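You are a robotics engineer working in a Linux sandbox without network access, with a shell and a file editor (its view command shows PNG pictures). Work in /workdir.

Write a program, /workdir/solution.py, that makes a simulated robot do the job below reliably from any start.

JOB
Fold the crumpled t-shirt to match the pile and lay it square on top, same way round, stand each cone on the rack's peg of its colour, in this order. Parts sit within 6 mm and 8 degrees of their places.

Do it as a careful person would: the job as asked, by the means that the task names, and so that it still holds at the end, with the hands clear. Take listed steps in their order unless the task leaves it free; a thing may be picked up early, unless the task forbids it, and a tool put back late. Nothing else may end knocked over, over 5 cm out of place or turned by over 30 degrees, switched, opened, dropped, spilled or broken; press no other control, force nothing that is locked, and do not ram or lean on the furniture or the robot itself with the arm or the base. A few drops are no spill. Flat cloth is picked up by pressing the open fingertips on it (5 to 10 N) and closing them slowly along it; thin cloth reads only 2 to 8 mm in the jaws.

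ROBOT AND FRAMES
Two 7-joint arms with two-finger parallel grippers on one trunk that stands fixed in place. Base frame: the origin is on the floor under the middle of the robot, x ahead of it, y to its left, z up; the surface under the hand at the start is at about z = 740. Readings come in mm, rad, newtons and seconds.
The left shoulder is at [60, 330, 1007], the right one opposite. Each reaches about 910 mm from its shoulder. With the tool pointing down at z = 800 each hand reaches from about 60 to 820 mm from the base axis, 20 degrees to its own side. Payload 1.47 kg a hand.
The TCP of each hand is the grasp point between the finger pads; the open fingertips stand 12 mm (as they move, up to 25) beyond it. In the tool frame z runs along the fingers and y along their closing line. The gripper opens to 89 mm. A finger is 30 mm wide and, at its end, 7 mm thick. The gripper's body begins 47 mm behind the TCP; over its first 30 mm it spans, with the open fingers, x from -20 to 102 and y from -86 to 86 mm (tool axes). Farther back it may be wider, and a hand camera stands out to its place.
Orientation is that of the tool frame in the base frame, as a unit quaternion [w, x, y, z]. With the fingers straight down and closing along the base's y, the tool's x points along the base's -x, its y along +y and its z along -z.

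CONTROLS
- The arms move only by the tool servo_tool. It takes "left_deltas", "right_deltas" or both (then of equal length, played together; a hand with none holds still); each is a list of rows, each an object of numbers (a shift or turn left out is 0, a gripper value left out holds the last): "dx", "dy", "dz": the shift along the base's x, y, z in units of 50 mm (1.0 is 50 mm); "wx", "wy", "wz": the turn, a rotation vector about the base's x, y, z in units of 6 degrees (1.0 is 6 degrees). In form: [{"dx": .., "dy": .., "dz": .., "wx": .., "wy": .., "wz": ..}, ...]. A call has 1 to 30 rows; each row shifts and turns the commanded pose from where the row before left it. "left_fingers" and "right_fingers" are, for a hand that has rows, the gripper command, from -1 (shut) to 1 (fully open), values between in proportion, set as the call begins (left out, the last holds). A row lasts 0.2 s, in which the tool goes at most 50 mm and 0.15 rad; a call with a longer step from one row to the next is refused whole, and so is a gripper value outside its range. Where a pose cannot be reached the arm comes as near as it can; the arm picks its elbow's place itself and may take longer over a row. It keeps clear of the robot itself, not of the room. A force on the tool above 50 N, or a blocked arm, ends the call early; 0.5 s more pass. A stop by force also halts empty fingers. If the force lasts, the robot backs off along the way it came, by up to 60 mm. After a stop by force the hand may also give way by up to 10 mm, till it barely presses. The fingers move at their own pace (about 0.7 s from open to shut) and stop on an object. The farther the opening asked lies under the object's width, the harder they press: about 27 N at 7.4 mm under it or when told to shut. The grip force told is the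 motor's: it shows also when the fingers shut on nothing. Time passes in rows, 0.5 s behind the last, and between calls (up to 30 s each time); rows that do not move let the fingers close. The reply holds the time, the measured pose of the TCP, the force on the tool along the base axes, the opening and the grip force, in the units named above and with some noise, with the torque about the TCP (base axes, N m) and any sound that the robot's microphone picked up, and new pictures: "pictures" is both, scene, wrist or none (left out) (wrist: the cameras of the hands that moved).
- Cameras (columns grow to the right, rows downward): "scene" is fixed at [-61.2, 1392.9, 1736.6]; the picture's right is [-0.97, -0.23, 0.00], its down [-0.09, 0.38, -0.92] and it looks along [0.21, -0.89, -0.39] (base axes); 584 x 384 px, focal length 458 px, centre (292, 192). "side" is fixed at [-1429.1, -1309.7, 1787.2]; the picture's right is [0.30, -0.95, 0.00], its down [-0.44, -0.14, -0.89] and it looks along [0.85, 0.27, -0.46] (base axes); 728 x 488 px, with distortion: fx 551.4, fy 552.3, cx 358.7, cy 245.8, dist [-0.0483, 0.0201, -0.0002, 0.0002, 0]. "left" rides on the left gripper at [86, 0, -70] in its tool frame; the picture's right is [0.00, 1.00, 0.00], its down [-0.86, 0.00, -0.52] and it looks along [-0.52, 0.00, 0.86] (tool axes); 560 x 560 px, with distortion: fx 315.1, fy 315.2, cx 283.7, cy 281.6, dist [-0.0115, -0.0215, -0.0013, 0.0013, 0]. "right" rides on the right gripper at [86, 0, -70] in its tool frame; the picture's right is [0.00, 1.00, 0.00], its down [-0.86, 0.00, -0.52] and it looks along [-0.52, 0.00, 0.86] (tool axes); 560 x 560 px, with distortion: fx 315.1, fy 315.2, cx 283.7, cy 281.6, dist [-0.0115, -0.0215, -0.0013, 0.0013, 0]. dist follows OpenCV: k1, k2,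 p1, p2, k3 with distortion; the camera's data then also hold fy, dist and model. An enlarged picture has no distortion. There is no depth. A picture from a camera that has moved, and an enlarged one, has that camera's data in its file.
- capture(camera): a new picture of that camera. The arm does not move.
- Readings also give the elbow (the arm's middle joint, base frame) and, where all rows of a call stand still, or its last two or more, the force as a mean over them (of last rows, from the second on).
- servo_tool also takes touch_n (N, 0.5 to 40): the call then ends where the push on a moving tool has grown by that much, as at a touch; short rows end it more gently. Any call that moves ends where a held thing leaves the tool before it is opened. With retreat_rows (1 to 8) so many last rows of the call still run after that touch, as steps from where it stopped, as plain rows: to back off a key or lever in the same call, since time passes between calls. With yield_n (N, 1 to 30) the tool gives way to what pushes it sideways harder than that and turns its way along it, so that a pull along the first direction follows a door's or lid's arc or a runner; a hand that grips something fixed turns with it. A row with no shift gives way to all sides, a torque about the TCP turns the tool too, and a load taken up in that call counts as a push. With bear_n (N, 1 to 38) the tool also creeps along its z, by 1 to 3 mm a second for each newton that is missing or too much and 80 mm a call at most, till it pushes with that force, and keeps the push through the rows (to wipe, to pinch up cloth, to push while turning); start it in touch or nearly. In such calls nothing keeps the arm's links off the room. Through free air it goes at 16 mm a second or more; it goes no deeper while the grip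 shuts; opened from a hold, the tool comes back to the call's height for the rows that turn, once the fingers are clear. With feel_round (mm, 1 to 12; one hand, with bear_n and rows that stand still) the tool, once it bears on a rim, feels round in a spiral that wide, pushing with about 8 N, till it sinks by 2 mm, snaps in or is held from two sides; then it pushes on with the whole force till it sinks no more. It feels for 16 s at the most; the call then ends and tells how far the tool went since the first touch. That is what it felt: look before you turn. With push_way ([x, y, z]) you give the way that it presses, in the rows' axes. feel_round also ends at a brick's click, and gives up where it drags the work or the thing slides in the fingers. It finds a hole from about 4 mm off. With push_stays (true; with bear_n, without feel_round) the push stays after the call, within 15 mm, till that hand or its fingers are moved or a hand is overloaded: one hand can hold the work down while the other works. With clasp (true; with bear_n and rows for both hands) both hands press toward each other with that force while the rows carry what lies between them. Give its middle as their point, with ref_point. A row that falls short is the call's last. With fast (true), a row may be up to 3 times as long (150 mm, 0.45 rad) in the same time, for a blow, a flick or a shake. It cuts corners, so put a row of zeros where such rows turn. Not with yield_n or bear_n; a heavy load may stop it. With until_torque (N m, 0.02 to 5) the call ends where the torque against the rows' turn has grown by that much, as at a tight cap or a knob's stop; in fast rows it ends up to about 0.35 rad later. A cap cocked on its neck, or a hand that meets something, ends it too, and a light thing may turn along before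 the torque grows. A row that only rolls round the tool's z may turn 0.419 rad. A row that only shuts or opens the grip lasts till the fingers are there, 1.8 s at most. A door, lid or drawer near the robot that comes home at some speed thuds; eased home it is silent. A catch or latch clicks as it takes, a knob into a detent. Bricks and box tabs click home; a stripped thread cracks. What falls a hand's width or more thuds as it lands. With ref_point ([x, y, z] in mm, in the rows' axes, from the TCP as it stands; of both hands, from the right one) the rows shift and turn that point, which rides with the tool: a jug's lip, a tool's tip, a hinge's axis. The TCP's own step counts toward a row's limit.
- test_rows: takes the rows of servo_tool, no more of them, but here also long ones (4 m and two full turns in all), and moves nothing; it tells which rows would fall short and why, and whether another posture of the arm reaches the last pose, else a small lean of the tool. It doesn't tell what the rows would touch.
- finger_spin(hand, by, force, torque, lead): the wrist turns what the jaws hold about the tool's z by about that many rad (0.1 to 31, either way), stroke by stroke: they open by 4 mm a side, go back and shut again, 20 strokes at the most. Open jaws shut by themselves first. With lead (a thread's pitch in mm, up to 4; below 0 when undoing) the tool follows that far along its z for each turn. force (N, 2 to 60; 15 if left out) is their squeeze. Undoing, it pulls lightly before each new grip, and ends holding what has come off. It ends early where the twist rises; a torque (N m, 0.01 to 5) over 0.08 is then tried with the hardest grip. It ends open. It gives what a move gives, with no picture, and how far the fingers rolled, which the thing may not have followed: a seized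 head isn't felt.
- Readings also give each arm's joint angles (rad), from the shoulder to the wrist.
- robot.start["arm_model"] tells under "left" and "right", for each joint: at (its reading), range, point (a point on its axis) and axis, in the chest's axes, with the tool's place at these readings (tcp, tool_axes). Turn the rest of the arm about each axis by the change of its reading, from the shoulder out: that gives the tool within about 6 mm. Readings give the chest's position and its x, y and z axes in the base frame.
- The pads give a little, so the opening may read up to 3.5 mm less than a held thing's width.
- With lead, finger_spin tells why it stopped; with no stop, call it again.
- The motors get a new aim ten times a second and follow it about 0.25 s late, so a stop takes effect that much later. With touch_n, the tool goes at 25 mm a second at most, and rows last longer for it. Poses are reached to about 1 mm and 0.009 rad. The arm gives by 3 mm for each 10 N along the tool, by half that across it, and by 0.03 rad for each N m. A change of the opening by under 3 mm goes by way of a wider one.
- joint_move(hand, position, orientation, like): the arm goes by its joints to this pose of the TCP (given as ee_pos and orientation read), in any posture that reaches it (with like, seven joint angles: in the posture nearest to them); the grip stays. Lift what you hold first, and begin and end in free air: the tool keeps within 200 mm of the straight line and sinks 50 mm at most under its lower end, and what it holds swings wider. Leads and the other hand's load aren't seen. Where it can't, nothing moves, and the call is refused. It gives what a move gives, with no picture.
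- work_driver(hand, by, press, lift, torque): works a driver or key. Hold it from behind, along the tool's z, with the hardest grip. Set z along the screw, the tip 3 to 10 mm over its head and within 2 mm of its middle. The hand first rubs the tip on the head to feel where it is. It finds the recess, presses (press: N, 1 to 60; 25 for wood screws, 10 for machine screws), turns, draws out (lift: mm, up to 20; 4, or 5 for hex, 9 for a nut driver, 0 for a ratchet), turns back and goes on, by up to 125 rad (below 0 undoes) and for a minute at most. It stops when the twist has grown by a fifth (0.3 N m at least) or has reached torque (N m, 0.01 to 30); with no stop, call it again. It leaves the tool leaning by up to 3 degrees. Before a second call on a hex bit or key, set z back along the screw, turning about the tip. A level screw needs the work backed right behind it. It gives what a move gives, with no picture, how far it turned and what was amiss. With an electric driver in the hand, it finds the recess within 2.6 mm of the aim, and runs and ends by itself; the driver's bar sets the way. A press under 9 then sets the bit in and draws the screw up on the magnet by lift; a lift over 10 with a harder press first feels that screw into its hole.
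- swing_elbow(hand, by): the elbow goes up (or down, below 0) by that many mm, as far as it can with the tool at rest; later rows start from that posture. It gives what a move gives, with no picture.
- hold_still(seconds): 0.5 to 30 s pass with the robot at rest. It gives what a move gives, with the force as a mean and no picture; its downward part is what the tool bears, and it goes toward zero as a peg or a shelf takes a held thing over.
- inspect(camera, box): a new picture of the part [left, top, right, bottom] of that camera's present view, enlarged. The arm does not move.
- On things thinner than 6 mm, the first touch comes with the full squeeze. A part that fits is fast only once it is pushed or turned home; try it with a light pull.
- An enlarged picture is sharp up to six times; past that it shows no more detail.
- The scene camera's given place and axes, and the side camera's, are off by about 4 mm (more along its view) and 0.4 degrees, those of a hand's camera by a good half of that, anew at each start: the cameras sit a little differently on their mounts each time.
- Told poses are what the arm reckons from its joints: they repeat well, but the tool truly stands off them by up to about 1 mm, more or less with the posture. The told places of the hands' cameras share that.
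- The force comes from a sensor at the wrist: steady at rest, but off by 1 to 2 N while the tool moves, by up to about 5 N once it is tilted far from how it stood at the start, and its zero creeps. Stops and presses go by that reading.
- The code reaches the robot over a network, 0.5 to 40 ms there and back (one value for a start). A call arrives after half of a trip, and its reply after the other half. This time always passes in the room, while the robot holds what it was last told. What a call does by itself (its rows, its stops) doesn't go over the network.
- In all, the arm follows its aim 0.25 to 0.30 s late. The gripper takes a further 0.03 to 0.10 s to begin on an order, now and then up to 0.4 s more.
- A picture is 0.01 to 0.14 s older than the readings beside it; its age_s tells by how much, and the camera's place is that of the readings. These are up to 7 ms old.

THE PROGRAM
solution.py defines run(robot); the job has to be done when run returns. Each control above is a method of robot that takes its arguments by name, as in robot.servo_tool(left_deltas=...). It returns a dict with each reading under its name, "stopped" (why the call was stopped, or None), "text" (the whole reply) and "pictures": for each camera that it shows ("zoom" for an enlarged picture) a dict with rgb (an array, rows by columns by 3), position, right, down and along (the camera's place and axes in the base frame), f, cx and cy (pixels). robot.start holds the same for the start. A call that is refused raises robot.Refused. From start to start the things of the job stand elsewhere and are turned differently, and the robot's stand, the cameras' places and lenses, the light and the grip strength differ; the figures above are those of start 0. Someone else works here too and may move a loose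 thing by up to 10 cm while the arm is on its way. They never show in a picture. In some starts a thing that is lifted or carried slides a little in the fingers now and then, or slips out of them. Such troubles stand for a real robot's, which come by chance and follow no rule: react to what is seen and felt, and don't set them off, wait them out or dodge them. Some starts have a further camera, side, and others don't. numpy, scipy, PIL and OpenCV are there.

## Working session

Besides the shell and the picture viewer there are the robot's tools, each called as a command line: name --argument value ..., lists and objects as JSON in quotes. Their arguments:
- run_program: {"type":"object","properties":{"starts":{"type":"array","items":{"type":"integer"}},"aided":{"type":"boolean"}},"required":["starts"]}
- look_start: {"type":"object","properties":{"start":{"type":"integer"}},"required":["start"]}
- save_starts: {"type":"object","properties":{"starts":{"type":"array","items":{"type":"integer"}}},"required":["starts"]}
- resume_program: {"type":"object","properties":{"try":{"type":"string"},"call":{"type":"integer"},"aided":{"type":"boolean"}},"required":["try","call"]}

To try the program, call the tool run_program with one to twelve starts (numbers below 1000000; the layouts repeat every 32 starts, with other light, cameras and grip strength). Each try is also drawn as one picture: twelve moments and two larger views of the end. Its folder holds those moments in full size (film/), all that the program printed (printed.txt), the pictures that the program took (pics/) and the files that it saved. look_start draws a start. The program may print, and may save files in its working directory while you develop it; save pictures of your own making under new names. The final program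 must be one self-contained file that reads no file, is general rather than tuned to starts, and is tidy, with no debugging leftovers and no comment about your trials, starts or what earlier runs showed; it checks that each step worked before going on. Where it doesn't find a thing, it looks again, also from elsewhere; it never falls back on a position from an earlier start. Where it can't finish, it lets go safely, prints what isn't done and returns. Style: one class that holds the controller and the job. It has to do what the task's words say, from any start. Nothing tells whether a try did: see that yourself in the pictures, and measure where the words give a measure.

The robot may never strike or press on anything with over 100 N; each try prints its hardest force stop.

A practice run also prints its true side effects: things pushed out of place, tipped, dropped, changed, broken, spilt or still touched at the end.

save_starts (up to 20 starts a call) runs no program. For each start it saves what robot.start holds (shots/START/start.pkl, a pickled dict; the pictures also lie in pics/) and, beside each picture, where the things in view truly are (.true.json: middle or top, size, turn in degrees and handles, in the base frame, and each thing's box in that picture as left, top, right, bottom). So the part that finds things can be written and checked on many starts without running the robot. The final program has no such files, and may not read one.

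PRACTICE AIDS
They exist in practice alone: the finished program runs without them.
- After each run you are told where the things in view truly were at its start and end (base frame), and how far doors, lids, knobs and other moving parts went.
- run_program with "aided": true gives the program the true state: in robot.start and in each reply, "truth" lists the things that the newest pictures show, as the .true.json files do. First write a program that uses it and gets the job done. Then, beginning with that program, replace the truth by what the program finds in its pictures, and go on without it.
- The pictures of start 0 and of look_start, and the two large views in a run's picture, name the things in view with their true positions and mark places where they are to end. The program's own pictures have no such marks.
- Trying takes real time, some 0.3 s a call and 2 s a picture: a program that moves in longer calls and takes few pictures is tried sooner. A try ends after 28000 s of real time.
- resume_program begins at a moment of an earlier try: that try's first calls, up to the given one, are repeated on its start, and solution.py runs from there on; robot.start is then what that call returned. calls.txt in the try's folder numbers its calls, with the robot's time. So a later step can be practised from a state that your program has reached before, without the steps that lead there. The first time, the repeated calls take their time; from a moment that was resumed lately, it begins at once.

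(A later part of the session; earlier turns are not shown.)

View /workdir/dev/v.jpg

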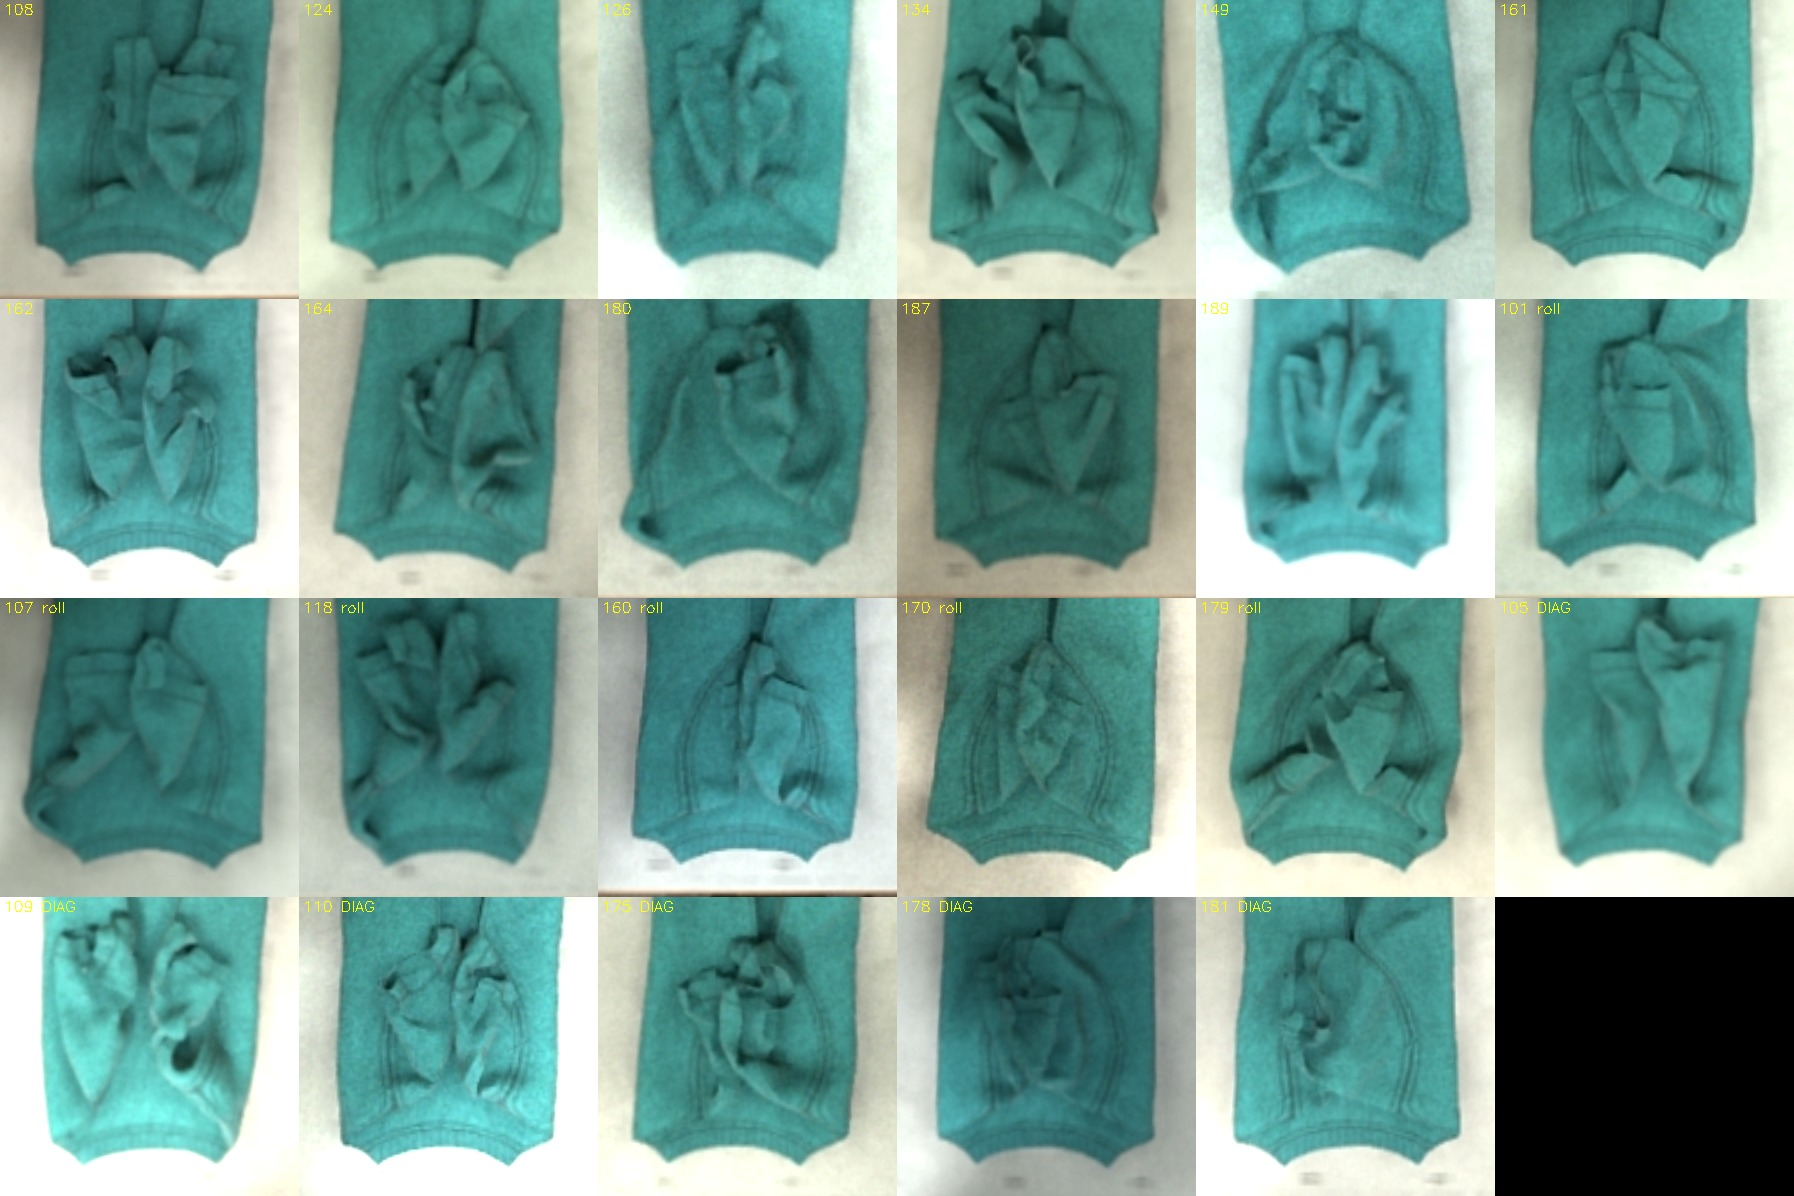

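```bash
cd /workdir && wc -l src/*.py && cat src/10_base.py src/20_cam.py
```

```text
  293 src/10_base.py
   49 src/20_cam.py
  193 src/30_cloth_vision.py
  289 src/40_cloth.py
  178 src/50_cone_vision.py
  302 src/60_cones.py
  153 src/70_job.py
    4 src/90_run.py
 1461 total
import collections
import contextlib
import itertools
import math
import operator

import cv2
import numpy as np
from scipy import ndimage, optimize, spatial
from scipy.spatial.transform import Rotation

HANDS = ("left", "right")
SIDE = {"left": 1.0, "right": -1.0}
SHOULDER = {"left": np.array([60.0, 330.0, 1007.0]), "right": np.array([60.0, -330.0, 1007.0])}
TOOL_DOWN = np.diag([-1.0, 1.0, -1.0])
FULL_OPEN = 89.0
TABLE = 740.0
OTHER = {"left": "right", "right": "left"}
AHEAD = {"left": math.pi, "right": -math.pi}
PARKED = {hand: np.array([300.0, side * 620.0, 1100.0, side * (math.pi + 0.6), 0.0, 0.0]) for hand, side in SIDE.items()}

PILE_TOP = TABLE + 68.0
PILE_SIZE = np.array([229.0, 189.0])
HALF_SHIRT = np.array([[6, 0], [0, 54], [9.5, 62], [44, 143], [125, 245], [200, 188], [180, 154], [429, 153]])
SHIRT = np.vstack([HALF_SHIRT, HALF_SHIRT[::-1] * [1, -1]])
SHIRT_LENGTH, SHIRT_WIDTH = 429.0, 306.0
PINCH, HANG = 24.0, 490.0
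PEEL = ((10, 60), (130, 210), (400, 290), (420, 455))
CHEST_FOLD, HEM_FOLD, CROSS_FOLD, SKEW = 85.0, 98.0, 220.0, 0.1
SIDE_STROKE, SIDE_RELEASE = 9.0, 32.0
SHOULDER_HOLD, SHOULDER_DEPTH, SHOULDER_PINCH = 66.0, 19.0, 30.0
NECK_HOLD = 52.0
PACK_SIZE, PACK_INSET = np.array([220.0, 180.0]), 22.0
PATIENCE, ONE_FOLDING = 1300.0, 500.0

RACK_TOP = TABLE + 15.5
RACK_SIZE = np.array([205.0, 125.0])
PEGS = {"red": (-72.0, 32.0), "yellow": (0.0, 32.0), "green": (72.0, 32.0), "blue": (-36.0, -32.0), "white": (36.0, -32.0)}
CONE_RADIUS = {"red": 21.0, "yellow": 20.5, "green": 19.5, "blue": 19.0, "white": 18.0}
THREAD_HUE = {"red": (0.8, -0.12), "yellow": (0.26, -1.1), "green": (-0.33, -0.48), "blue": (-0.16, 0.3), "white": (0.07, -0.14)}
CONE_HEIGHT, CONE_HOLD, PEG_HEIGHT = 85.0, 40.0, 40.0
CONE_OPEN, LYING_TILT = 58.0, 1.19
CAMERA_MOUNT = np.array([86.0, 0.0, -70.0])
CIRCLE = np.array([[math.cos(k * math.pi / 16), math.sin(k * math.pi / 16)] for k in range(32)])
UP = np.array([0.0, 0.0, 1.0])
POSE_SCALE = np.array([1.0, 1.0, 1.0, 60.0, 150.0, 150.0])
FIRST = operator.itemgetter(0)

Cone = collections.namedtuple("Cone", "colour base axis score")


def unit(v):
    v = np.asarray(v, float)
    return v / max(np.linalg.norm(v), 1e-9)


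def heading(angle):
    return np.array([math.cos(angle), math.sin(angle)])


def bearing(v):
    return math.atan2(v[1], v[0])


def wrap(angle):
    return (angle + math.pi) % (2 * math.pi) - math.pi


def tip_length(opening):
    """How far the fingertips stand beyond the TCP at this opening."""
    return math.sqrt(55.0 ** 2 - (opening / 2 - 9.0) ** 2) - 30.0


def tool_axes(pose):
    """A pose is x, y, z, the yaw of the tool and the lean of its fingers toward x and y."""
    lean = Rotation.from_rotvec([pose[5], -pose[4], 0.0])
    return (lean * Rotation.from_rotvec([0.0, 0.0, pose[3]])).as_matrix() @ TOOL_DOWN


def attitude(axes, near):
    """The yaw, taken next to a given one, and the lean of a tool with these axes."""
    along = axes[:, 2]
    lean = unit(along[:2]) * math.atan2(np.linalg.norm(along[:2]), -along[2])
    upright = Rotation.from_rotvec([lean[1], -lean[0], 0.0]).as_matrix().T @ axes
    return near + wrap(bearing(-upright[:, 0]) - near), lean


def tip_pose(point, yaw, lean=(0.0, 0.0), opening=0.0):
    """The pose that puts the middle between the fingertips at a point."""
    pose = np.array([*point, yaw, *lean], float)
    pose[:3] -= tool_axes(pose)[:, 2] * tip_length(opening)
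    return pose


def stretch_of(hand, pose):
    """How far from the shoulder the arm's wrist joint stands at this pose."""
    along = tool_axes(pose)[:, 2]
    wrist = pose[:3] - along * 247.0 - SHOULDER[hand]
    ahead = wrist @ along
    return math.hypot(ahead, np.linalg.norm(wrist - ahead * along) - 76.0)


def reaches(hand, pose):
    return 160.0 < stretch_of(hand, pose) < 634.0


def free_yaw(hand, point):
    """The yaw from which the wrist can turn equally far either way."""
    return bearing(np.subtract(point[:2], SHOULDER[hand][:2])) + SIDE[hand] * math.pi


def reach_pose(hand, point, yaw, lean=(0.0, 0.0), opening=0.0):
    """The pose with the fingertips at a point, leaning outward or inward as far as the reach asks."""
    outward = unit(np.subtract(point[:2], SHOULDER[hand][:2]))
    if stretch_of(hand, tip_pose(point, yaw, lean, opening)) < 400.0:
        outward = -outward
    poses = []
    for extra in np.arange(0.0, 1.3, 0.03):
        poses.append(tip_pose(point, yaw, lean + outward * extra, opening))
        if reaches(hand, poses[-1]):
            return poses[-1]
    return min(poses, key=lambda pose: abs(stretch_of(hand, pose) - 400.0))


def drawn_in(hand, pose):
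    """The level shift toward the shoulder that brings a pose within the arm's reach."""
    return unit(SHOULDER[hand][:2] - pose[:2]) * max(0.0, stretch_of(hand, pose) - 641.0)


def resting(pose, opening):
    """The pose raised so that the lowest corner of the fingertips takes the place of their middle."""
    axes = tool_axes(pose)
    return shifted(pose, dz=abs(axes[2, 0]) * 12.0 + abs(axes[2, 1]) * (opening / 2 + 5.0))


def across(v):
    return np.array([-v[1], v[0]])


def left_first(*points):
    """Points in the order in which the robot sees them from left to right."""
    return sorted(points, key=bearing, reverse=True)


def resampled(points, step):
    """Points at even steps along a closed polygon."""
    points = np.vstack([points, points[:1]])
    run = np.r_[0, np.cumsum(np.linalg.norm(np.diff(points, axis=0), axis=1))]
    marks = np.arange(0, run[-1], step)
    return np.stack([np.interp(marks, run, points[:, k]) for k in (0, 1)], 1)


def centre_of(points):
    return (points.min(0) + points.max(0)) / 2


def shifted(pose, dx=0.0, dy=0.0, dz=0.0):
    return pose + np.array([dx, dy, dz, 0.0, 0.0, 0.0])


def middle_of(cone):
    return cone.base + cone.axis * CONE_HEIGHT / 2


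def lying_cone(colour, middle, angle, score=1.0):
    axis = unit([*heading(angle), -0.08])
    return Cone(colour, np.array([*middle, TABLE + CONE_RADIUS[colour] - 2.5]) - axis * 41, axis, score)


def holding(base, axis, side, tilt):
    """The right hand's pose on a cone: tilted about its closing line toward a side, on which its camera is."""
    side = unit(side - axis * (side @ axis))
    x, z = axis * math.sin(tilt) + side * math.cos(tilt), side * math.sin(tilt) - axis * math.cos(tilt)
    point = base + axis * CONE_HOLD - z * (12.0 + 10.0 * math.cos(tilt))
    free = free_yaw("right", point)
    yaw, lean = attitude(np.array([x, np.cross(z, x), z]).T, free)
    return np.array([*point, np.clip(yaw, free - 2.95, free + 2.95), *lean])


def backed(pose, distance):
    """The pose drawn back along the fingers."""
    return shifted(pose, *(-distance * tool_axes(pose)[:, 2]))


class Trouble(Exception):
    """A step did not work."""


class Job:
    def __init__(self, robot):
        self.robot = robot
        self.state = dict(robot.start)
        self.edge = 200.0
        self.camera_error = np.zeros(3)
        self.cones = {}
        self.blocked = []
        self.tries = collections.Counter()

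    # ---- motion ----

    def call(self, control, **arguments):
        reply = getattr(self.robot, control)(**arguments)
        self.state.update(reply)
        return reply

    def axes(self, hand):
        w, x, y, z = self.state[hand + "_orientation"]
        return Rotation.from_quat([x, y, z, w]).as_matrix()

    def opening(self, hand):
        return float(self.state[hand + "_gripper_width"])

    def pose(self, hand):
        position = np.array(self.state[hand + "_ee_pos"], float)
        expected = bearing(position - SHOULDER[hand]) + SIDE[hand] * (self.state[hand + "_joint angles"][6] + math.pi)
        yaw, lean = attitude(self.axes(hand), expected)
        return np.array([*position, yaw, *lean])

    def tip(self, hand):
        return self.pose(hand)[:3] + self.axes(hand)[:, 2] * tip_length(self.opening(hand))

    def rows(self, paths, speed, turn=0.13):
        """Rows that take each hand through its poses, all hands passing their n-th poses together."""
        last = {hand: self.pose(hand) for hand in paths}
        rows = {hand: [] for hand in paths}
        for leg in zip(*paths.values()):
            count = 1
            for hand, goal in zip(paths, leg):
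                change = goal - last[hand]
                angle = abs(change[3]) + np.linalg.norm(change[4:])
                count = max(count, math.ceil(np.linalg.norm(change[:3]) / (0.2 * speed)), math.ceil(angle / turn))
            for hand, goal in zip(paths, leg):
                poses = np.linspace(last[hand], goal, count + 1)
                for a, b in zip(poses, poses[1:]):
                    spin = Rotation.from_matrix(tool_axes(b) @ tool_axes(a).T).as_rotvec(degrees=True) / 6.0
                    values = [*(b[:3] - a[:3]) / 50.0, *spin]
                    rows[hand].append(dict(zip(("dx", "dy", "dz", "wx", "wy", "wz"), map(float, values))))
                last[hand] = np.array(goal, float)
        return rows

    def move(self, paths, speed=240.0, fingers=None, rest=0, pictures="none", **options):
        paths = {hand: np.atleast_2d(path) for hand, path in paths.items()}
        rows = self.rows(paths, speed, 0.4 if options.get("fast") else 0.14)
        rows = {hand: own + [{"dx": 0.0}] * rest for hand, own in rows.items()}
        count = len(next(iter(rows.values())))
        for first in range(0, count, 30):
            arguments = {hand + "_deltas": own[first:first + 30] for hand, own in rows.items()}
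            for hand, opening in (fingers or {}).items():
                arguments[hand + "_fingers"] = float(np.clip(2 * opening / FULL_OPEN - 1, -1, 1))
            reply = self.call("servo_tool", pictures=pictures if first + 30 >= count else "none", **arguments, **options)
            if reply["stopped"]:
                break
        return reply

    def grip(self, fingers, rows=1, **options):
        arguments = {hand + "_deltas": [{"dx": 0.0}] * rows for hand in fingers}
        for hand, opening in fingers.items():
            arguments[hand + "_fingers"] = float(np.clip(2 * opening / FULL_OPEN - 1, -1, 1))
        return self.call("servo_tool", **arguments, **options)

    def lift_clear(self, *hands, height=TABLE + 170.0):
        """Raises low hands straight up, above everything that stands on the table."""
        low = {hand: self.pose(hand) for hand in hands if self.pose(hand)[2] < height - 15}
        if low:
            self.move({hand: reach_pose(hand, [*self.tip(hand)[:2], height - 20], pose[3], pose[4:], self.opening(hand))
                       for hand, pose in low.items()})

    def travel(self, poses, **options):
        """Takes hands through the air to these poses; a hand that has none gets out of the way."""
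        self.lift_clear(*HANDS)
        idle = {hand: PARKED[hand] for hand in HANDS
                if hand not in poses and np.linalg.norm(self.pose(hand)[:3] - PARKED[hand][:3]) > 30}
        for hand in idle:
            if SIDE[hand] * (self.pose(hand)[1] - poses[OTHER[hand]][1]) < 150:
                self.move({hand: idle[hand]}, 450.0, fast=True)
        poses = {**idle, **poses}
        reply = self.move(poses, 450.0, fast=True, **options)
        for hand, pose in poses.items():
            angles = self.state[hand + "_joint angles"]
            if abs(angles[2]) > 1.1 or np.linalg.norm(self.pose(hand)[:3] - pose[:3]) > 15:
                self.unwind(hand, pose)
        return reply

    def unwind(self, hand, pose):
        """Brings an arm to a pose in free air with its elbow up."""
        azimuth = bearing(pose[:2] - SHOULDER[hand][:2])
        like = [-SIDE[hand] * azimuth, 0.0, 0.0, 1.6, 0.0, 1.4, SIDE[hand] * (pose[3] - azimuth) - math.pi]
        x, y, z, w = Rotation.from_matrix(tool_axes(pose)).as_quat()
        try:
            self.call("joint_move", hand=hand, position=pose[:3].tolist(), orientation=[w, x, y, z], like=like)
        except self.robot.Refused:
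            self.call("swing_elbow", hand=hand, by=150.0)
            self.move({hand: pose})

    # ---- cameras ----

    @staticmethod
    def project(picture, points):
        """The pixels at which a picture shows points of the base frame."""
        ray = np.asarray(points, float) - picture["position"]
        depth = np.maximum(ray @ picture["along"], 1e-3)
        x, y = ray @ picture["right"] / depth, ray @ picture["down"] / depth
        if "dist" in picture:
            k1, k2, p1, p2, k3 = picture["dist"]
            r2 = np.minimum(x * x + y * y, 2.2)
            gain = 1 + r2 * (k1 + r2 * (k2 + r2 * k3))
            x, y = (x * gain + 2 * p1 * x * y + p2 * (r2 + 2 * x * x),
                    y * gain + 2 * p2 * x * y + p1 * (r2 + 2 * y * y))
        return np.stack([picture["cx"] + picture["f"] * x - 0.5,
                         picture["cy"] + picture.get("fy", picture["f"]) * y - 0.5], -1)

    @staticmethod
    def rays(picture, pixels):
        """The directions in the base frame in which pixels look."""
        pixels = np.asarray(pixels, float)
        flat = pixels.reshape(-1, 1, 2) + 0.5
        lens = np.array([[picture["f"], 0, picture["cx"]], [0, picture.get("fy", picture["f"]), picture["cy"]], [0, 0, 1]])
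        xy = cv2.undistortPoints(flat, lens, np.asarray(picture.get("dist", np.zeros(5)), float)).reshape(pixels.shape)
        rays = xy[..., :1] * picture["right"] + xy[..., 1:] * picture["down"] + picture["along"]
        return rays / np.linalg.norm(rays, axis=-1, keepdims=True)

    def on_plane(self, picture, pixels, z):
        rays = self.rays(picture, pixels)
        return picture["position"] + rays * ((z - picture["position"][2]) / rays[..., 2:])

    def top_view(self, picture, centre, half, z, step=1.0):
        """The picture laid on a level plane, rows running along x and columns along y."""
        offsets = np.arange(-half, half, step)
        x, y = np.meshgrid(centre[0] + offsets, centre[1] + offsets, indexing="ij")
        pixels = self.project(picture, np.dstack([x, y, np.full_like(x, z)])).astype(np.float32)
        return cv2.remap(picture["rgb"], pixels[..., 0], pixels[..., 1], cv2.INTER_LINEAR)

    def look_at(self, spot, hand=None, lean=0.27):
        """A picture from above a spot, by the hand that gets there best."""
        hand = hand or ("left" if spot[1] > 0 else "right")
        yaw = SIDE[hand] * math.pi
        pose = np.array([min(spot[0] - 90.0 + 96.0 * lean, self.edge + 420.0), spot[1], 1190.0, yaw, lean, 0.0])
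        while stretch_of(hand, pose) > 630.0:
            pose[:2] += unit(SHOULDER[hand][:2] - pose[:2]) * 10
        self.travel({hand: pose}, fingers={hand: FULL_OPEN})
        self.picture = self.call("capture", camera=hand)["pictures"][hand]
        return self.picture
```

```bash
cd /workdir && cat src/40_cloth.py src/70_job.py src/90_run.py
```

```text
    # ---- handling cloth ----

    def pinch_pose(self, hand, point, closing, opening, camera=None, lean=0.0):
        """A pose that sets both fingertips down at a point: the tool leans only about its closing line."""
        camera = free_yaw(hand, point) if camera is None else camera
        choices = []
        for turn in np.arange(-1.5, 1.51, 0.1):
            yaw = camera + wrap(2 * (closing + turn + math.pi / 2 - camera)) / 2
            if abs(yaw - free_yaw(hand, point)) > 2.8:
                continue
            for tilt in np.arange(-0.9, 0.55, 0.05):
                toward = heading(yaw) * tilt
                contact = point[:2] + unit(toward) * 10 * min(1.0, abs(tilt) / 0.2)
                pose = resting(tip_pose([*contact, point[2]], yaw, toward, opening), opening)
                if reaches(hand, shifted(pose, dz=20)):
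                    choices.append((abs(turn) + 1.3 * abs(tilt - lean), pose))
        if not choices:
            raise Trouble("the cloth is out of reach")
        return min(choices, key=lambda choice: choice[0])[1]

    def pinch(self, poses, opening, least):
        """Presses open fingertips on cloth and shuts them; tells which hands hold some."""
        fingers = dict.fromkeys(poses, opening)
        paths = {}
        for hand, pose in poses.items():
            above = reach_pose(hand, [*backed(pose, -24)[:2], TABLE + 150], pose[3], pose[4:], opening)
            paths[hand] = [pose] if self.pose(hand)[2] < pose[2] + 55 else [above, shifted(pose, dz=30), pose]
        self.move(paths, fingers=fingers)
        self.grip(fingers, rows=2, bear_n=7)
        self.grip(dict.fromkeys(poses, 0.0))
        self.move({hand: shifted(self.pose(hand), dz=14) for hand in poses}, rest=2)
        return [hand for hand in poses if self.opening(hand) > least]

    def holds_cloth(self, hand):
        return self.opening(hand) > 0.7

    def take(self, poses, opening=PINCH, least=1.75):
        """Pinches cloth with each of these hands, trying again with wider fingers where one missed."""
        self.travel({hand: reach_pose(hand, [*pose[:2], TABLE + 230], pose[3], pose[4:]) for hand, pose in poses.items()})
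        missed = dict(poses)
        for wider in (0.0, 6.0, 12.0):
            held = self.pinch(missed, opening + wider, least if wider < 12 else 1.3)
            missed = {hand: pose for hand, pose in missed.items() if hand not in held}
            if not missed:
                return
            self.grip(dict.fromkeys(missed, opening + wider + 6))
        self.let_go(poses)
        raise Trouble("the cloth was not caught")

    def carry(self, paths, speed=240.0, **options):
        """Moves held cloth, going on more slowly after a brief snag, and checks that it is still held."""
        lead = next(iter(paths))
        points = np.vstack([self.pose(lead), paths[lead]])[:, :3]
        reply = self.move(paths, speed, **options)
        if reply["stopped"] and all(map(self.holds_cloth, paths)):
            gaps = np.linalg.norm(points - self.pose(lead)[:3], axis=1)
            leg = np.argmin(gaps[:-1] + gaps[1:] - np.linalg.norm(np.diff(points, axis=0), axis=1))
            reply = self.move({hand: path[leg:] for hand, path in paths.items()}, speed / 2, **options)
        if reply["stopped"] or not all(map(self.holds_cloth, paths)):
            self.lay_anyhow(paths)
            raise Trouble("the cloth got away")

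    def lay_anyhow(self, hands):
        """Lets go with all hands but one that still holds the shirt, and draws it out in the lane with that one."""
        holding = [hand for hand in hands if self.holds_cloth(hand)][-1:]
        for hand in hands:
            if hand not in holding:
                self.grip({hand: 40.0}, rows=2)
                self.lift_clear(hand)
                self.move({hand: PARKED[hand]})
        for hand in holding:
            via, goal = self.diagonal
            self.move({hand: self.drawing(hand, via, goal, HANG, SIDE[hand] * math.pi)})
            self.let_go([hand], unit(goal - via) * 20)

    def let_go(self, hands, way=(0.0, 0.0), opening=16.0):
        """Opens the fingers a little, strokes the cloth's edge along a way and rises."""
        self.grip(dict.fromkeys(hands, opening))
        paths = {}
        for hand in hands:
            tip, pose = self.tip(hand), self.pose(hand)
            paths[hand] = [reach_pose(hand, tip + step, pose[3], pose[4:], opening)
                           for step in ([*way, 0.0], [*np.multiply(way, 1.3), 30.0], [*np.multiply(way, 1.3), 170.0])]
        self.move(paths, 160.0)

    # ---- spreading the shirt ----

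    def drawing(self, hand, via, goal, height, yaw):
        """The poses that draw held cloth by way of one point to a goal and set it down there."""
        top = reach_pose(hand, [*via, TABLE + height], (self.pose(hand)[3] + yaw) / 2)
        return [shifted(top, *drawn_in(hand, top)),
                reach_pose(hand, [*(goal + unit(via - goal) * 140), TABLE + 200], yaw),
                resting(reach_pose(hand, [*goal, TABLE + 5], yaw), 0.0)]

    def drag_out(self, outline, angle, via, goal, height):
        """Draws the shirt along a line by a sleeve or a corner that points this way, which unravels it."""
        way = heading(angle)
        cuffs = [(a, b) for a, b in self.straight_sides(outline, 70, 112, 0.13) if across(unit(a - b)) @ way > 0.55]
        if cuffs:
            a, b = max(cuffs, key=lambda cuff: (cuff[0] + cuff[1]) @ way)
            inward = across(unit(b - a))
            point = a + unit(b - a) * 15 + inward * 11
        else:
            point = outline[np.argmax(outline @ heading(angle - 0.4))]
            inward = unit(outline.mean(0) - point)
            point = point + inward * 14
        pose = self.pinch_pose("left", np.r_[point, TABLE + 3], bearing(inward), PINCH)
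        self.take({"left": pose})
        via = np.array([max(via[0], point[0] - 100), via[1]])
        free = free_yaw("left", goal)
        yaw = np.clip(pose[3] + wrap(bearing(via - goal) - bearing(inward)) - 1.3, free - 2.8, free + 2.8)
        self.carry({"left": self.drawing("left", via, goal, height, yaw)})
        self.let_go(["left"], unit(goal - via) * 20)

    @staticmethod
    def both(x, y, z, span, yaws, inward):
        """Poses for the two hands side by side, their fingers leaning inward."""
        return {hand: resting(reach_pose(hand, [x, y + side * span / 2, z], yaws[hand], (0.0, -side * inward)), 0.0)
                for hand, side in SIDE.items()}

    def carry_both(self, stations, speed=240.0, **options):
        self.carry({hand: [station[hand] for station in stations] for hand in HANDS}, speed, **options)

    def stretch(self, station, span, step, widest):
        """Draws the hands apart till the cloth between them is taut."""
        def pull():
            return self.state["right_ft_force"][1] - self.state["left_ft_force"][1]

        slack = pull()
        while span < widest and pull() < slack + 2.5:
            span += step
            self.carry_both([station(span)], rest=2)
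        return span

    def lay_by_ends(self, outline, left, right):
        """Lifts the shirt by two far corners, such as its sleeves, and lays it out away from the robot."""
        poses = {}
        for hand, corner in zip(HANDS, (left, right)):
            inward = unit(outline[np.linalg.norm(outline - corner, axis=1) < 35].mean(0) - corner)
            poses[hand] = self.pinch_pose(hand, np.r_[corner + inward * 17, TABLE + 3], bearing(inward), PINCH)
        self.take(poses)
        start, y = max(self.edge + 20, 235.0), self.wide_lane
        span = min(405.0, np.linalg.norm(left - right) - 25)

        def hanging(span):
            return self.both(start, y - 50, TABLE + 365, span, AHEAD, 0.3)

        rise = {hand: reach_pose(hand, self.tip(hand) + [0, 0, 150], self.pose(hand)[3]) for hand in HANDS}
        self.carry_both([rise, self.both(start + 130, y, TABLE + 365, span - 15, AHEAD, 0.3), hanging(span)], rest=2)
        span = self.stretch(hanging, span + 5, 15, 480)
        self.carry_both([self.both(start + 60, y - 50, TABLE + 290, span, AHEAD, 0.3),
                         self.both(start + 370, y, TABLE + 45, span, AHEAD, 0.3),
                         self.both(start + 400, y, TABLE + 8, span - 10, AHEAD, 0.3)])
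        self.let_go(HANDS)

    def lay_by_hem(self, outline, left, right):
        """Lifts the shirt by its hem corners and lays it out flat with the collar next to the robot."""
        along = unit(left - right)
        inward = across(along) * np.sign((outline.mean(0) - left) @ across(along))
        turn, poses, yaws = wrap(math.pi / 2 - bearing(along)), {}, {}
        for hand, corner in zip(HANDS, (left, right)):
            point = np.r_[corner - SIDE[hand] * along * 16 + inward * 9, TABLE + 3]
            outward = 1.5 * AHEAD[hand]
            yaws[hand] = outward if abs(outward - turn - free_yaw(hand, point)) < 3.0 else outward - AHEAD[hand]
            poses[hand] = self.pinch_pose(hand, point, bearing(inward), 27.0, yaws[hand] - turn)
        self.take(poses, 27.0, 2.2)
        span = np.linalg.norm(left - right) - 32
        near, start = max(self.edge - 80, 200.0), max(self.edge - 50, 200.0)
        end = max(self.edge + 435, start + 470)

        def hanging(span):
            return self.both(start, self.lane, TABLE + 455, span, yaws, 0.1)

        rising = [self.both(near + x, self.lane, TABLE + z, span - 10, yaws, 0.1) for x, z in PEEL[0 if inward[0] > 0.7 else 2:]]
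        self.carry_both(rising + [hanging(span - 12)], rest=2)
        span = self.stretch(hanging, span - 6, 8, 290)
        self.carry_both([self.both(start + 110, self.lane, TABLE + 385, span, yaws, 0.1),
                         self.both(end - 45, self.far_lane, TABLE + 50, span, yaws, 0.1),
                         self.both(end - 15, self.far_lane, TABLE + 12, span, yaws, 0.1),
                         self.both(end, self.far_lane, TABLE + 5, span, yaws, 0.1)])
        self.let_go(HANDS, (22.0, 0.0))

    def edge_poses(self, points, inward, opening):
        """Poses for pinching an edge with both hands, each camera turned away from the other hand if the wrist allows."""
        poses = {}
        for hand, point in points.items():
            free = free_yaw(hand, point)
            turn = wrap(bearing(points[OTHER[hand]][:2] - point[:2]) - free)
            camera = free + turn - math.copysign(math.pi, turn) * (abs(turn) > 2.75)
            poses[hand] = self.pinch_pose(hand, point, bearing(inward), opening, camera, 0.25)
        return poses

    # ---- folding ----

    def turn_over(self, arcs, layers):
        """Turns held edges over: each hand follows an arc given by its end, its height and its last lean."""
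        paths = {}
        for hand, (end, height, lean) in arcs.items():
            pose, start, paths[hand] = self.pose(hand), self.tip(hand)[:2], []
            for share in (0.2, 0.36, 0.5, 0.64, 0.78, 0.9, 1.0):
                point = start + (end - start) * (1 - math.cos(share * math.pi)) / 2
                z = TABLE + 3 + 2.0 * layers * share + height * math.sin(share * math.pi)
                paths[hand].append(resting(reach_pose(hand, [*point, z], pose[3], pose[4:] + (lean - pose[4:]) * share), 0.0))
        self.carry(paths, 200.0)

    def fold_side(self, hand, frame, seen, goal, height, layers, lean):
        """Folds a side inward, taking one of its points from where it is seen to a goal."""
        outward = across(frame[1]) * SIDE[hand]
        point = np.r_[self.from_frame(frame, seen, SIDE[hand]), TABLE + 3]
        self.take({hand: self.pinch_pose(hand, point, bearing(outward), PINCH)})
        self.turn_over({hand: (self.from_frame(frame, goal, SIDE[hand]), height, outward * lean)}, layers)
        self.let_go([hand], -outward * SIDE_STROKE, SIDE_RELEASE)

    def sleeve_end(self, outline, frame, side):
        """The point, in the shirt's frame, by which to take a sleeve."""
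        flat = self.in_frame(frame, outline, side)
        sleeve = flat[(flat[:, 0] > 60) & (flat[:, 0] < 215)]
        tip = sleeve[np.argmax(sleeve[:, 1] - 0.25 * abs(sleeve[:, 0] - 125))]
        inward = unit(unit(flat[np.linalg.norm(flat - tip, axis=1) < 35].mean(0) - tip) + [0.0, -1.0])
        return tip + inward * 15

    def fold_sleeve(self, hand, outline, frame):
        seen = self.sleeve_end(outline, frame, SIDE[hand])
        radius = seen[1] - CHEST_FOLD
        self.fold_side(hand, frame, seen, (seen[0] - SKEW * radius, CHEST_FOLD - radius), 0.7 * radius, 4 if hand == "left" else 6, 0.4)

    def hem_corner(self, outline, frame, side):
        """The point, in the shirt's frame, that sticks out most on one side of the hem."""
        flat = self.in_frame(frame, outline, side)
        return flat[np.argmax(flat @ [0.55, 1.0])]

    def fold_hem_corner(self, hand, frame, corner):
        radius = SHIRT_WIDTH / 2 - 12 - HEM_FOLD
        goal = min(SHIRT_LENGTH - 24, corner[0] + 45), HEM_FOLD - radius
        self.fold_side(hand, frame, corner - [8 + 0.2 * max(0.0, corner[0] - 375), 13], goal, 0.8 * radius, 3, 0.7)

    def pat_sleeves(self, frame):
        """Presses the folded-in sleeves flat."""
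        hand = "left" if frame[0][1] > 0 else "right"
        for opening, places in ((52.0, (72.0, 106.0, 140.0)), (16.0, (150.0, 118.0, 86.0))):
            poses = [self.pinch_pose(hand, np.r_[self.from_frame(frame, (place, 0.0)), TABLE + 14], bearing(across(frame[1])), opening)
                     for place in places]
            if self.pose(hand)[2] > TABLE + 130:
                self.travel({hand: shifted(poses[0], dz=170)}, fingers={hand: opening})
            self.move({hand: [shifted(pose, dz=dz) for pose in poses for dz in (48, 48, 0, 0, 48)]}, fingers={hand: opening})

    def fold_across(self, outline, frame):
        """Folds the collar end of the strip over its hem end."""
        flat = self.in_frame(frame, outline)
        edges = abs(self.edges_at(outline, frame, [50.0])[0, ::-1])
        aside = {hand: side * min(SHOULDER_HOLD, edge - 15.0) for (hand, side), edge in zip(SIDE.items(), edges)}
        held = {hand: flat[abs(flat[:, 1] - aside[hand]) < 6][:, 0].min() + SHOULDER_DEPTH for hand in HANDS}
        points = {hand: np.r_[self.from_frame(frame, (held[hand], aside[hand])), TABLE + 6] for hand in HANDS}
        self.take(self.edge_poses(points, -frame[1], SHOULDER_PINCH), SHOULDER_PINCH)
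        self.turn_over({hand: (self.from_frame(frame, (2 * CROSS_FOLD - held[hand], aside[hand])), 0.6 * (CROSS_FOLD - held[hand]),
                               -across(frame[1]) * side * 0.25) for hand, side in SIDE.items()}, 9)
        self.let_go(HANDS, frame[1] * 10, 30.0)
        self.shirt = self.from_frame(frame, (1.5 * CROSS_FOLD, 0.0))

    def lay_on_pile(self, shape, frame, floor):
        """Lifts the folded shirt, of this shape in its frame, by the corners of its fold and lays it on the pile."""
        fold = np.percentile(shape[:, 0], 2)
        cut = shape[abs(shape[:, 0] - fold - 30) < 4][:, 1]
        aside = {"left": cut.max() - PACK_INSET, "right": cut.min() + PACK_INSET}
        held = {hand: np.array([shape[abs(shape[:, 1] - aside[hand]) < 6][:, 0].min() + 14.0, aside[hand]]) for hand in HANDS}
        poses = self.edge_poses({hand: np.r_[self.from_frame(frame, held[hand]), floor + 6] for hand in HANDS}, frame[1], 44.0)
        self.take(poses, 44.0, 2.2)
        drop = -fold - held["left"][0]

        def at(place, ahead, z, lean=0.0):
            turn = wrap(bearing(place[1]) - bearing(frame[1]))
            station = {hand: resting(reach_pose(hand, [*self.from_frame(place, held[hand] + [ahead, -side * 4.0]), z], poses[hand][3] + turn,
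                                                place[1] * lean - side * across(place[1]) * 0.25), 0.0) for hand, side in SIDE.items()}
            return {hand: shifted(pose, *drawn_in("right", station["right"])) for hand, pose in station.items()}

        high = PILE_TOP + drop + 25
        self.carry_both([at(frame, drop * 0.2, floor + drop * 0.6), at(frame, drop * 0.5, high), at(self.pile, drop + 10, high)], 160.0, rest=2)
        self.carry_both([at(self.pile, drop * 0.8, PILE_TOP + drop * 0.85), at(self.pile, drop * 0.45, PILE_TOP + drop * 0.6),
                         at(self.pile, 15, PILE_TOP + 50, 0.4), at(self.pile, 4, PILE_TOP + 12, 0.4)], 110.0, rest=1)
        self.let_go(HANDS, -self.pile[1] * 14, 24.0)

    def take_off_pile(self, outline):
        """Lifts the folded shirt off the pile by its neck, which unfolds it, and draws it out in the lane."""
        flat = self.in_frame(self.pile, outline)
        end = min(flat[abs(flat[:, 1] - NECK_HOLD) < 6][:, 0].max(), PACK_SIZE[0] / 2 - 8)
        point = np.r_[self.from_frame(self.pile, (end - 22, NECK_HOLD)), PILE_TOP + 30]
        self.take({"left": self.pinch_pose("left", point, bearing(self.pile[1]), PINCH)})
        self.lay_anyhow(["left"])

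    # ---- the job ----

    def find_pile(self):
        """Finds the pile, and from it the table's edge and the lane beside the pile in which the shirt is folded."""
        for spot in ([584.0, 350.0], [584.0, 120.0], [584.0, 580.0]):
            picture = self.look_at(np.array(spot), "left")
            near = self.aim_of(picture)
            blobs = self.blobs(self.teal(self.top_view(picture, near, 420, PILE_TOP)), 8000)
            for middle in sorted((np.argwhere(blob).mean(0) + near - 420 for blob in blobs), key=FIRST):
                closer = self.look_at(middle, "left")
                self.pile = self.pile_in(closer, middle.round())
                if self.pile is not None:
                    self.edge = self.front_edge(closer, self.pile[0][1] - 200)
                    self.lane = self.pile_box(0)[:, 1].min() - 250
                    return picture
        raise Trouble("the pile is nowhere to be seen")

    def survey(self):
        picture = self.find_pile()
        heap = self.shirt_in(picture)
        self.shirt = self.pile[0] + [300.0, 0.0] if heap is None else heap.mean(0)
        self.find_rack()
        for _ in range(2):
            if self.calibrate():
                break
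            self.find_rack()
        ys = np.arange(self.rack[1], self.rack[1] + 130)
        rack_end = max(y for y in ys if self.rack_gap(np.c_[self.rack[0] + np.arange(-120, 120), np.full(240, y)]).min() == 0)
        self.wide_lane = float(np.clip(rack_end + 270, self.lane + 30, self.lane + 85))
        self.far_lane = max(self.lane, rack_end + 200)
        self.diagonal = np.array([[self.edge + 400, self.far_lane + 150], [self.edge + 85, self.lane - 150]])

    # Each of the shirt's steps looks at what the step before it has left, acts and names the step to follow.

    def unravel(self):
        outline = self.find_shirt(self.shirt)
        self.tries.clear()
        if self.shirt[1] > self.lane + 150:
            self.drag_out(outline, -0.7, self.pile[0] + [250, -270], np.array([self.edge + 120, self.lane - 110]), 200.0)
        else:
            self.drag_out(outline, 1.3, *self.diagonal, HANG)
        return self.spread

    def spread(self):
        outline = self.find_shirt()
        hem, ends = self.hem_in(outline), self.ends_of(outline)
        if hem:
            self.lay_by_hem(outline, *hem)
            return self.fold_sleeves
        if not ends:
            return self.unravel
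        self.lay_by_ends(outline, *ends)
        return self.spread

    def fold_sleeves(self):
        outline = self.find_shirt()
        frame, misfit = self.fit_shirt(outline, (np.array([outline[:, 0].max() - SHIRT_LENGTH, self.shirt[1]]), heading(0.0)), SHIRT_LENGTH)
        if misfit < 40 and self.print_on(outline, TABLE + 3) is not None:
            return self.unravel
        sleeves = min(self.sleeve_end(outline, frame, side)[1] for side in SIDE.values()) if misfit < 40 else 0.0
        if misfit > 40 or self.tries["fold_sleeves"] < 3 and (misfit > 20 or sleeves < 158):
            return self.spread
        with contextlib.suppress(Trouble):
            for hand in HANDS:
                self.fold_sleeve(hand, outline, frame)
        return self.fold_up

    def fold_up(self):
        outline = self.find_shirt()
        frame = self.strip_frame(outline)
        collar, misfit = self.fit_shirt(outline, frame, 15.0)
        chest = self.edges_at(outline, frame, [50.0, 100.0, 150.0, 200.0]) * [-1, 1]
        corners = {hand: self.hem_corner(outline, frame, SIDE[hand]) for hand in HANDS}
        leeway = 0.0 if self.tries["fold_sleeves"] < 3 else 8.0
        if misfit > 10 or abs(self.in_frame(frame, collar[0])[1]) > 17 or abs(chest - 84).max() > 16 + leeway:
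            left, right = (self.from_frame(frame, corners[hand], SIDE[hand]) for hand in HANDS)
            if left[1] - right[1] < 200:
                return self.unravel
            self.tries["fold_up"] = 0
            self.lay_by_hem(outline, left, right)
            return self.fold_sleeves
        wide = [hand for hand in HANDS if corners[hand][1] > max(chest.mean() + 8, 90.0)]
        if wide and self.tries["fold_up"] < 4:
            for hand in wide:
                self.fold_hem_corner(hand, frame, corners[hand])
            return self.fold_up
        self.pat_sleeves(frame)
        self.fold_across(outline, frame)
        return self.stack

    def stack(self):
        self.pile = self.pile_in(self.look_at(self.pile[0], "left"), self.pile[0].round()) or self.pile
        outline = self.find_shirt(self.shirt, TABLE + 14)
        frame, floor = self.pack_frame(outline), TABLE
        shape, motif = self.in_frame(frame, outline), self.print_on(outline, TABLE + 34)
        if motif is None or (abs(np.ptp(shape, axis=0) - PACK_SIZE) > [45, 30]).any():
            return self.unravel
        motif = self.in_frame(frame, motif)
        for _ in range(3):
            self.lay_on_pile(shape, frame, floor)
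            outline = self.stack_in(self.look_at(self.pile[0], "left"))
            if self.shirt_in(self.picture) is not None:
                return self.unravel
            seen = self.print_on(outline, PILE_TOP + 34)
            if seen is None:
                return self.unstack
            offset = self.in_frame(self.pile, seen) - motif + [4.0, 0.0]
            if abs(offset).max() < 16:
                break
            frame, floor = (self.from_frame(self.pile, offset), self.pile[1]), PILE_TOP
        flat = self.in_frame(self.pile, outline)
        self.shirt_done = abs(offset).max() < 22 and (abs(flat) < PILE_SIZE / 2 + 18).all() and np.ptp(flat[:, 1]) < PILE_SIZE[1] + 25
        return None if self.shirt_done or self.state["time"] > PATIENCE - ONE_FOLDING else self.unstack

    def unstack(self):
        self.take_off_pile(self.stack_in(self.look_at(self.pile[0], "left")))
        self.tries.clear()
        return self.spread

    def fold_shirt(self):
        step = self.unravel
        while step and self.state["time"] < PATIENCE:
            self.tries[step.__name__] += 1
            if self.tries[step.__name__] > 7:
                step = self.unravel
            try:
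                step = step()
            except Trouble as trouble:
                print("Trying again:", trouble)

    def finish(self):
        """Lets go of whatever is still held and takes the hands clear."""
        for hand in HANDS:
            if self.state[hand + "_gripper_force"] > 5 and self.holds_cloth(hand):
                self.move({hand: shifted(self.pose(hand), dz=TABLE + 15 - self.tip(hand)[2])}, touch_n=4)
                self.grip({hand: self.opening(hand) + 16}, rows=3)
        self.travel(PARKED)

    def do(self):
        self.shirt_done, cones_left = False, set(PEGS)
        try:
            self.survey()
            self.clear_lane()
            self.fold_shirt()
            cones_left = self.rack_cones()
        except (Trouble, self.robot.Refused) as trouble:
            print("Stopped:", trouble)
        self.finish()
        if not self.shirt_done:
            print("Not done: the t-shirt does not lie neatly folded on the pile.")
        if cones_left:
            print("Not done: these cones are not on their pegs:", ", ".join(sorted(cones_left)))


def run(robot):
    Job(robot).do()
```

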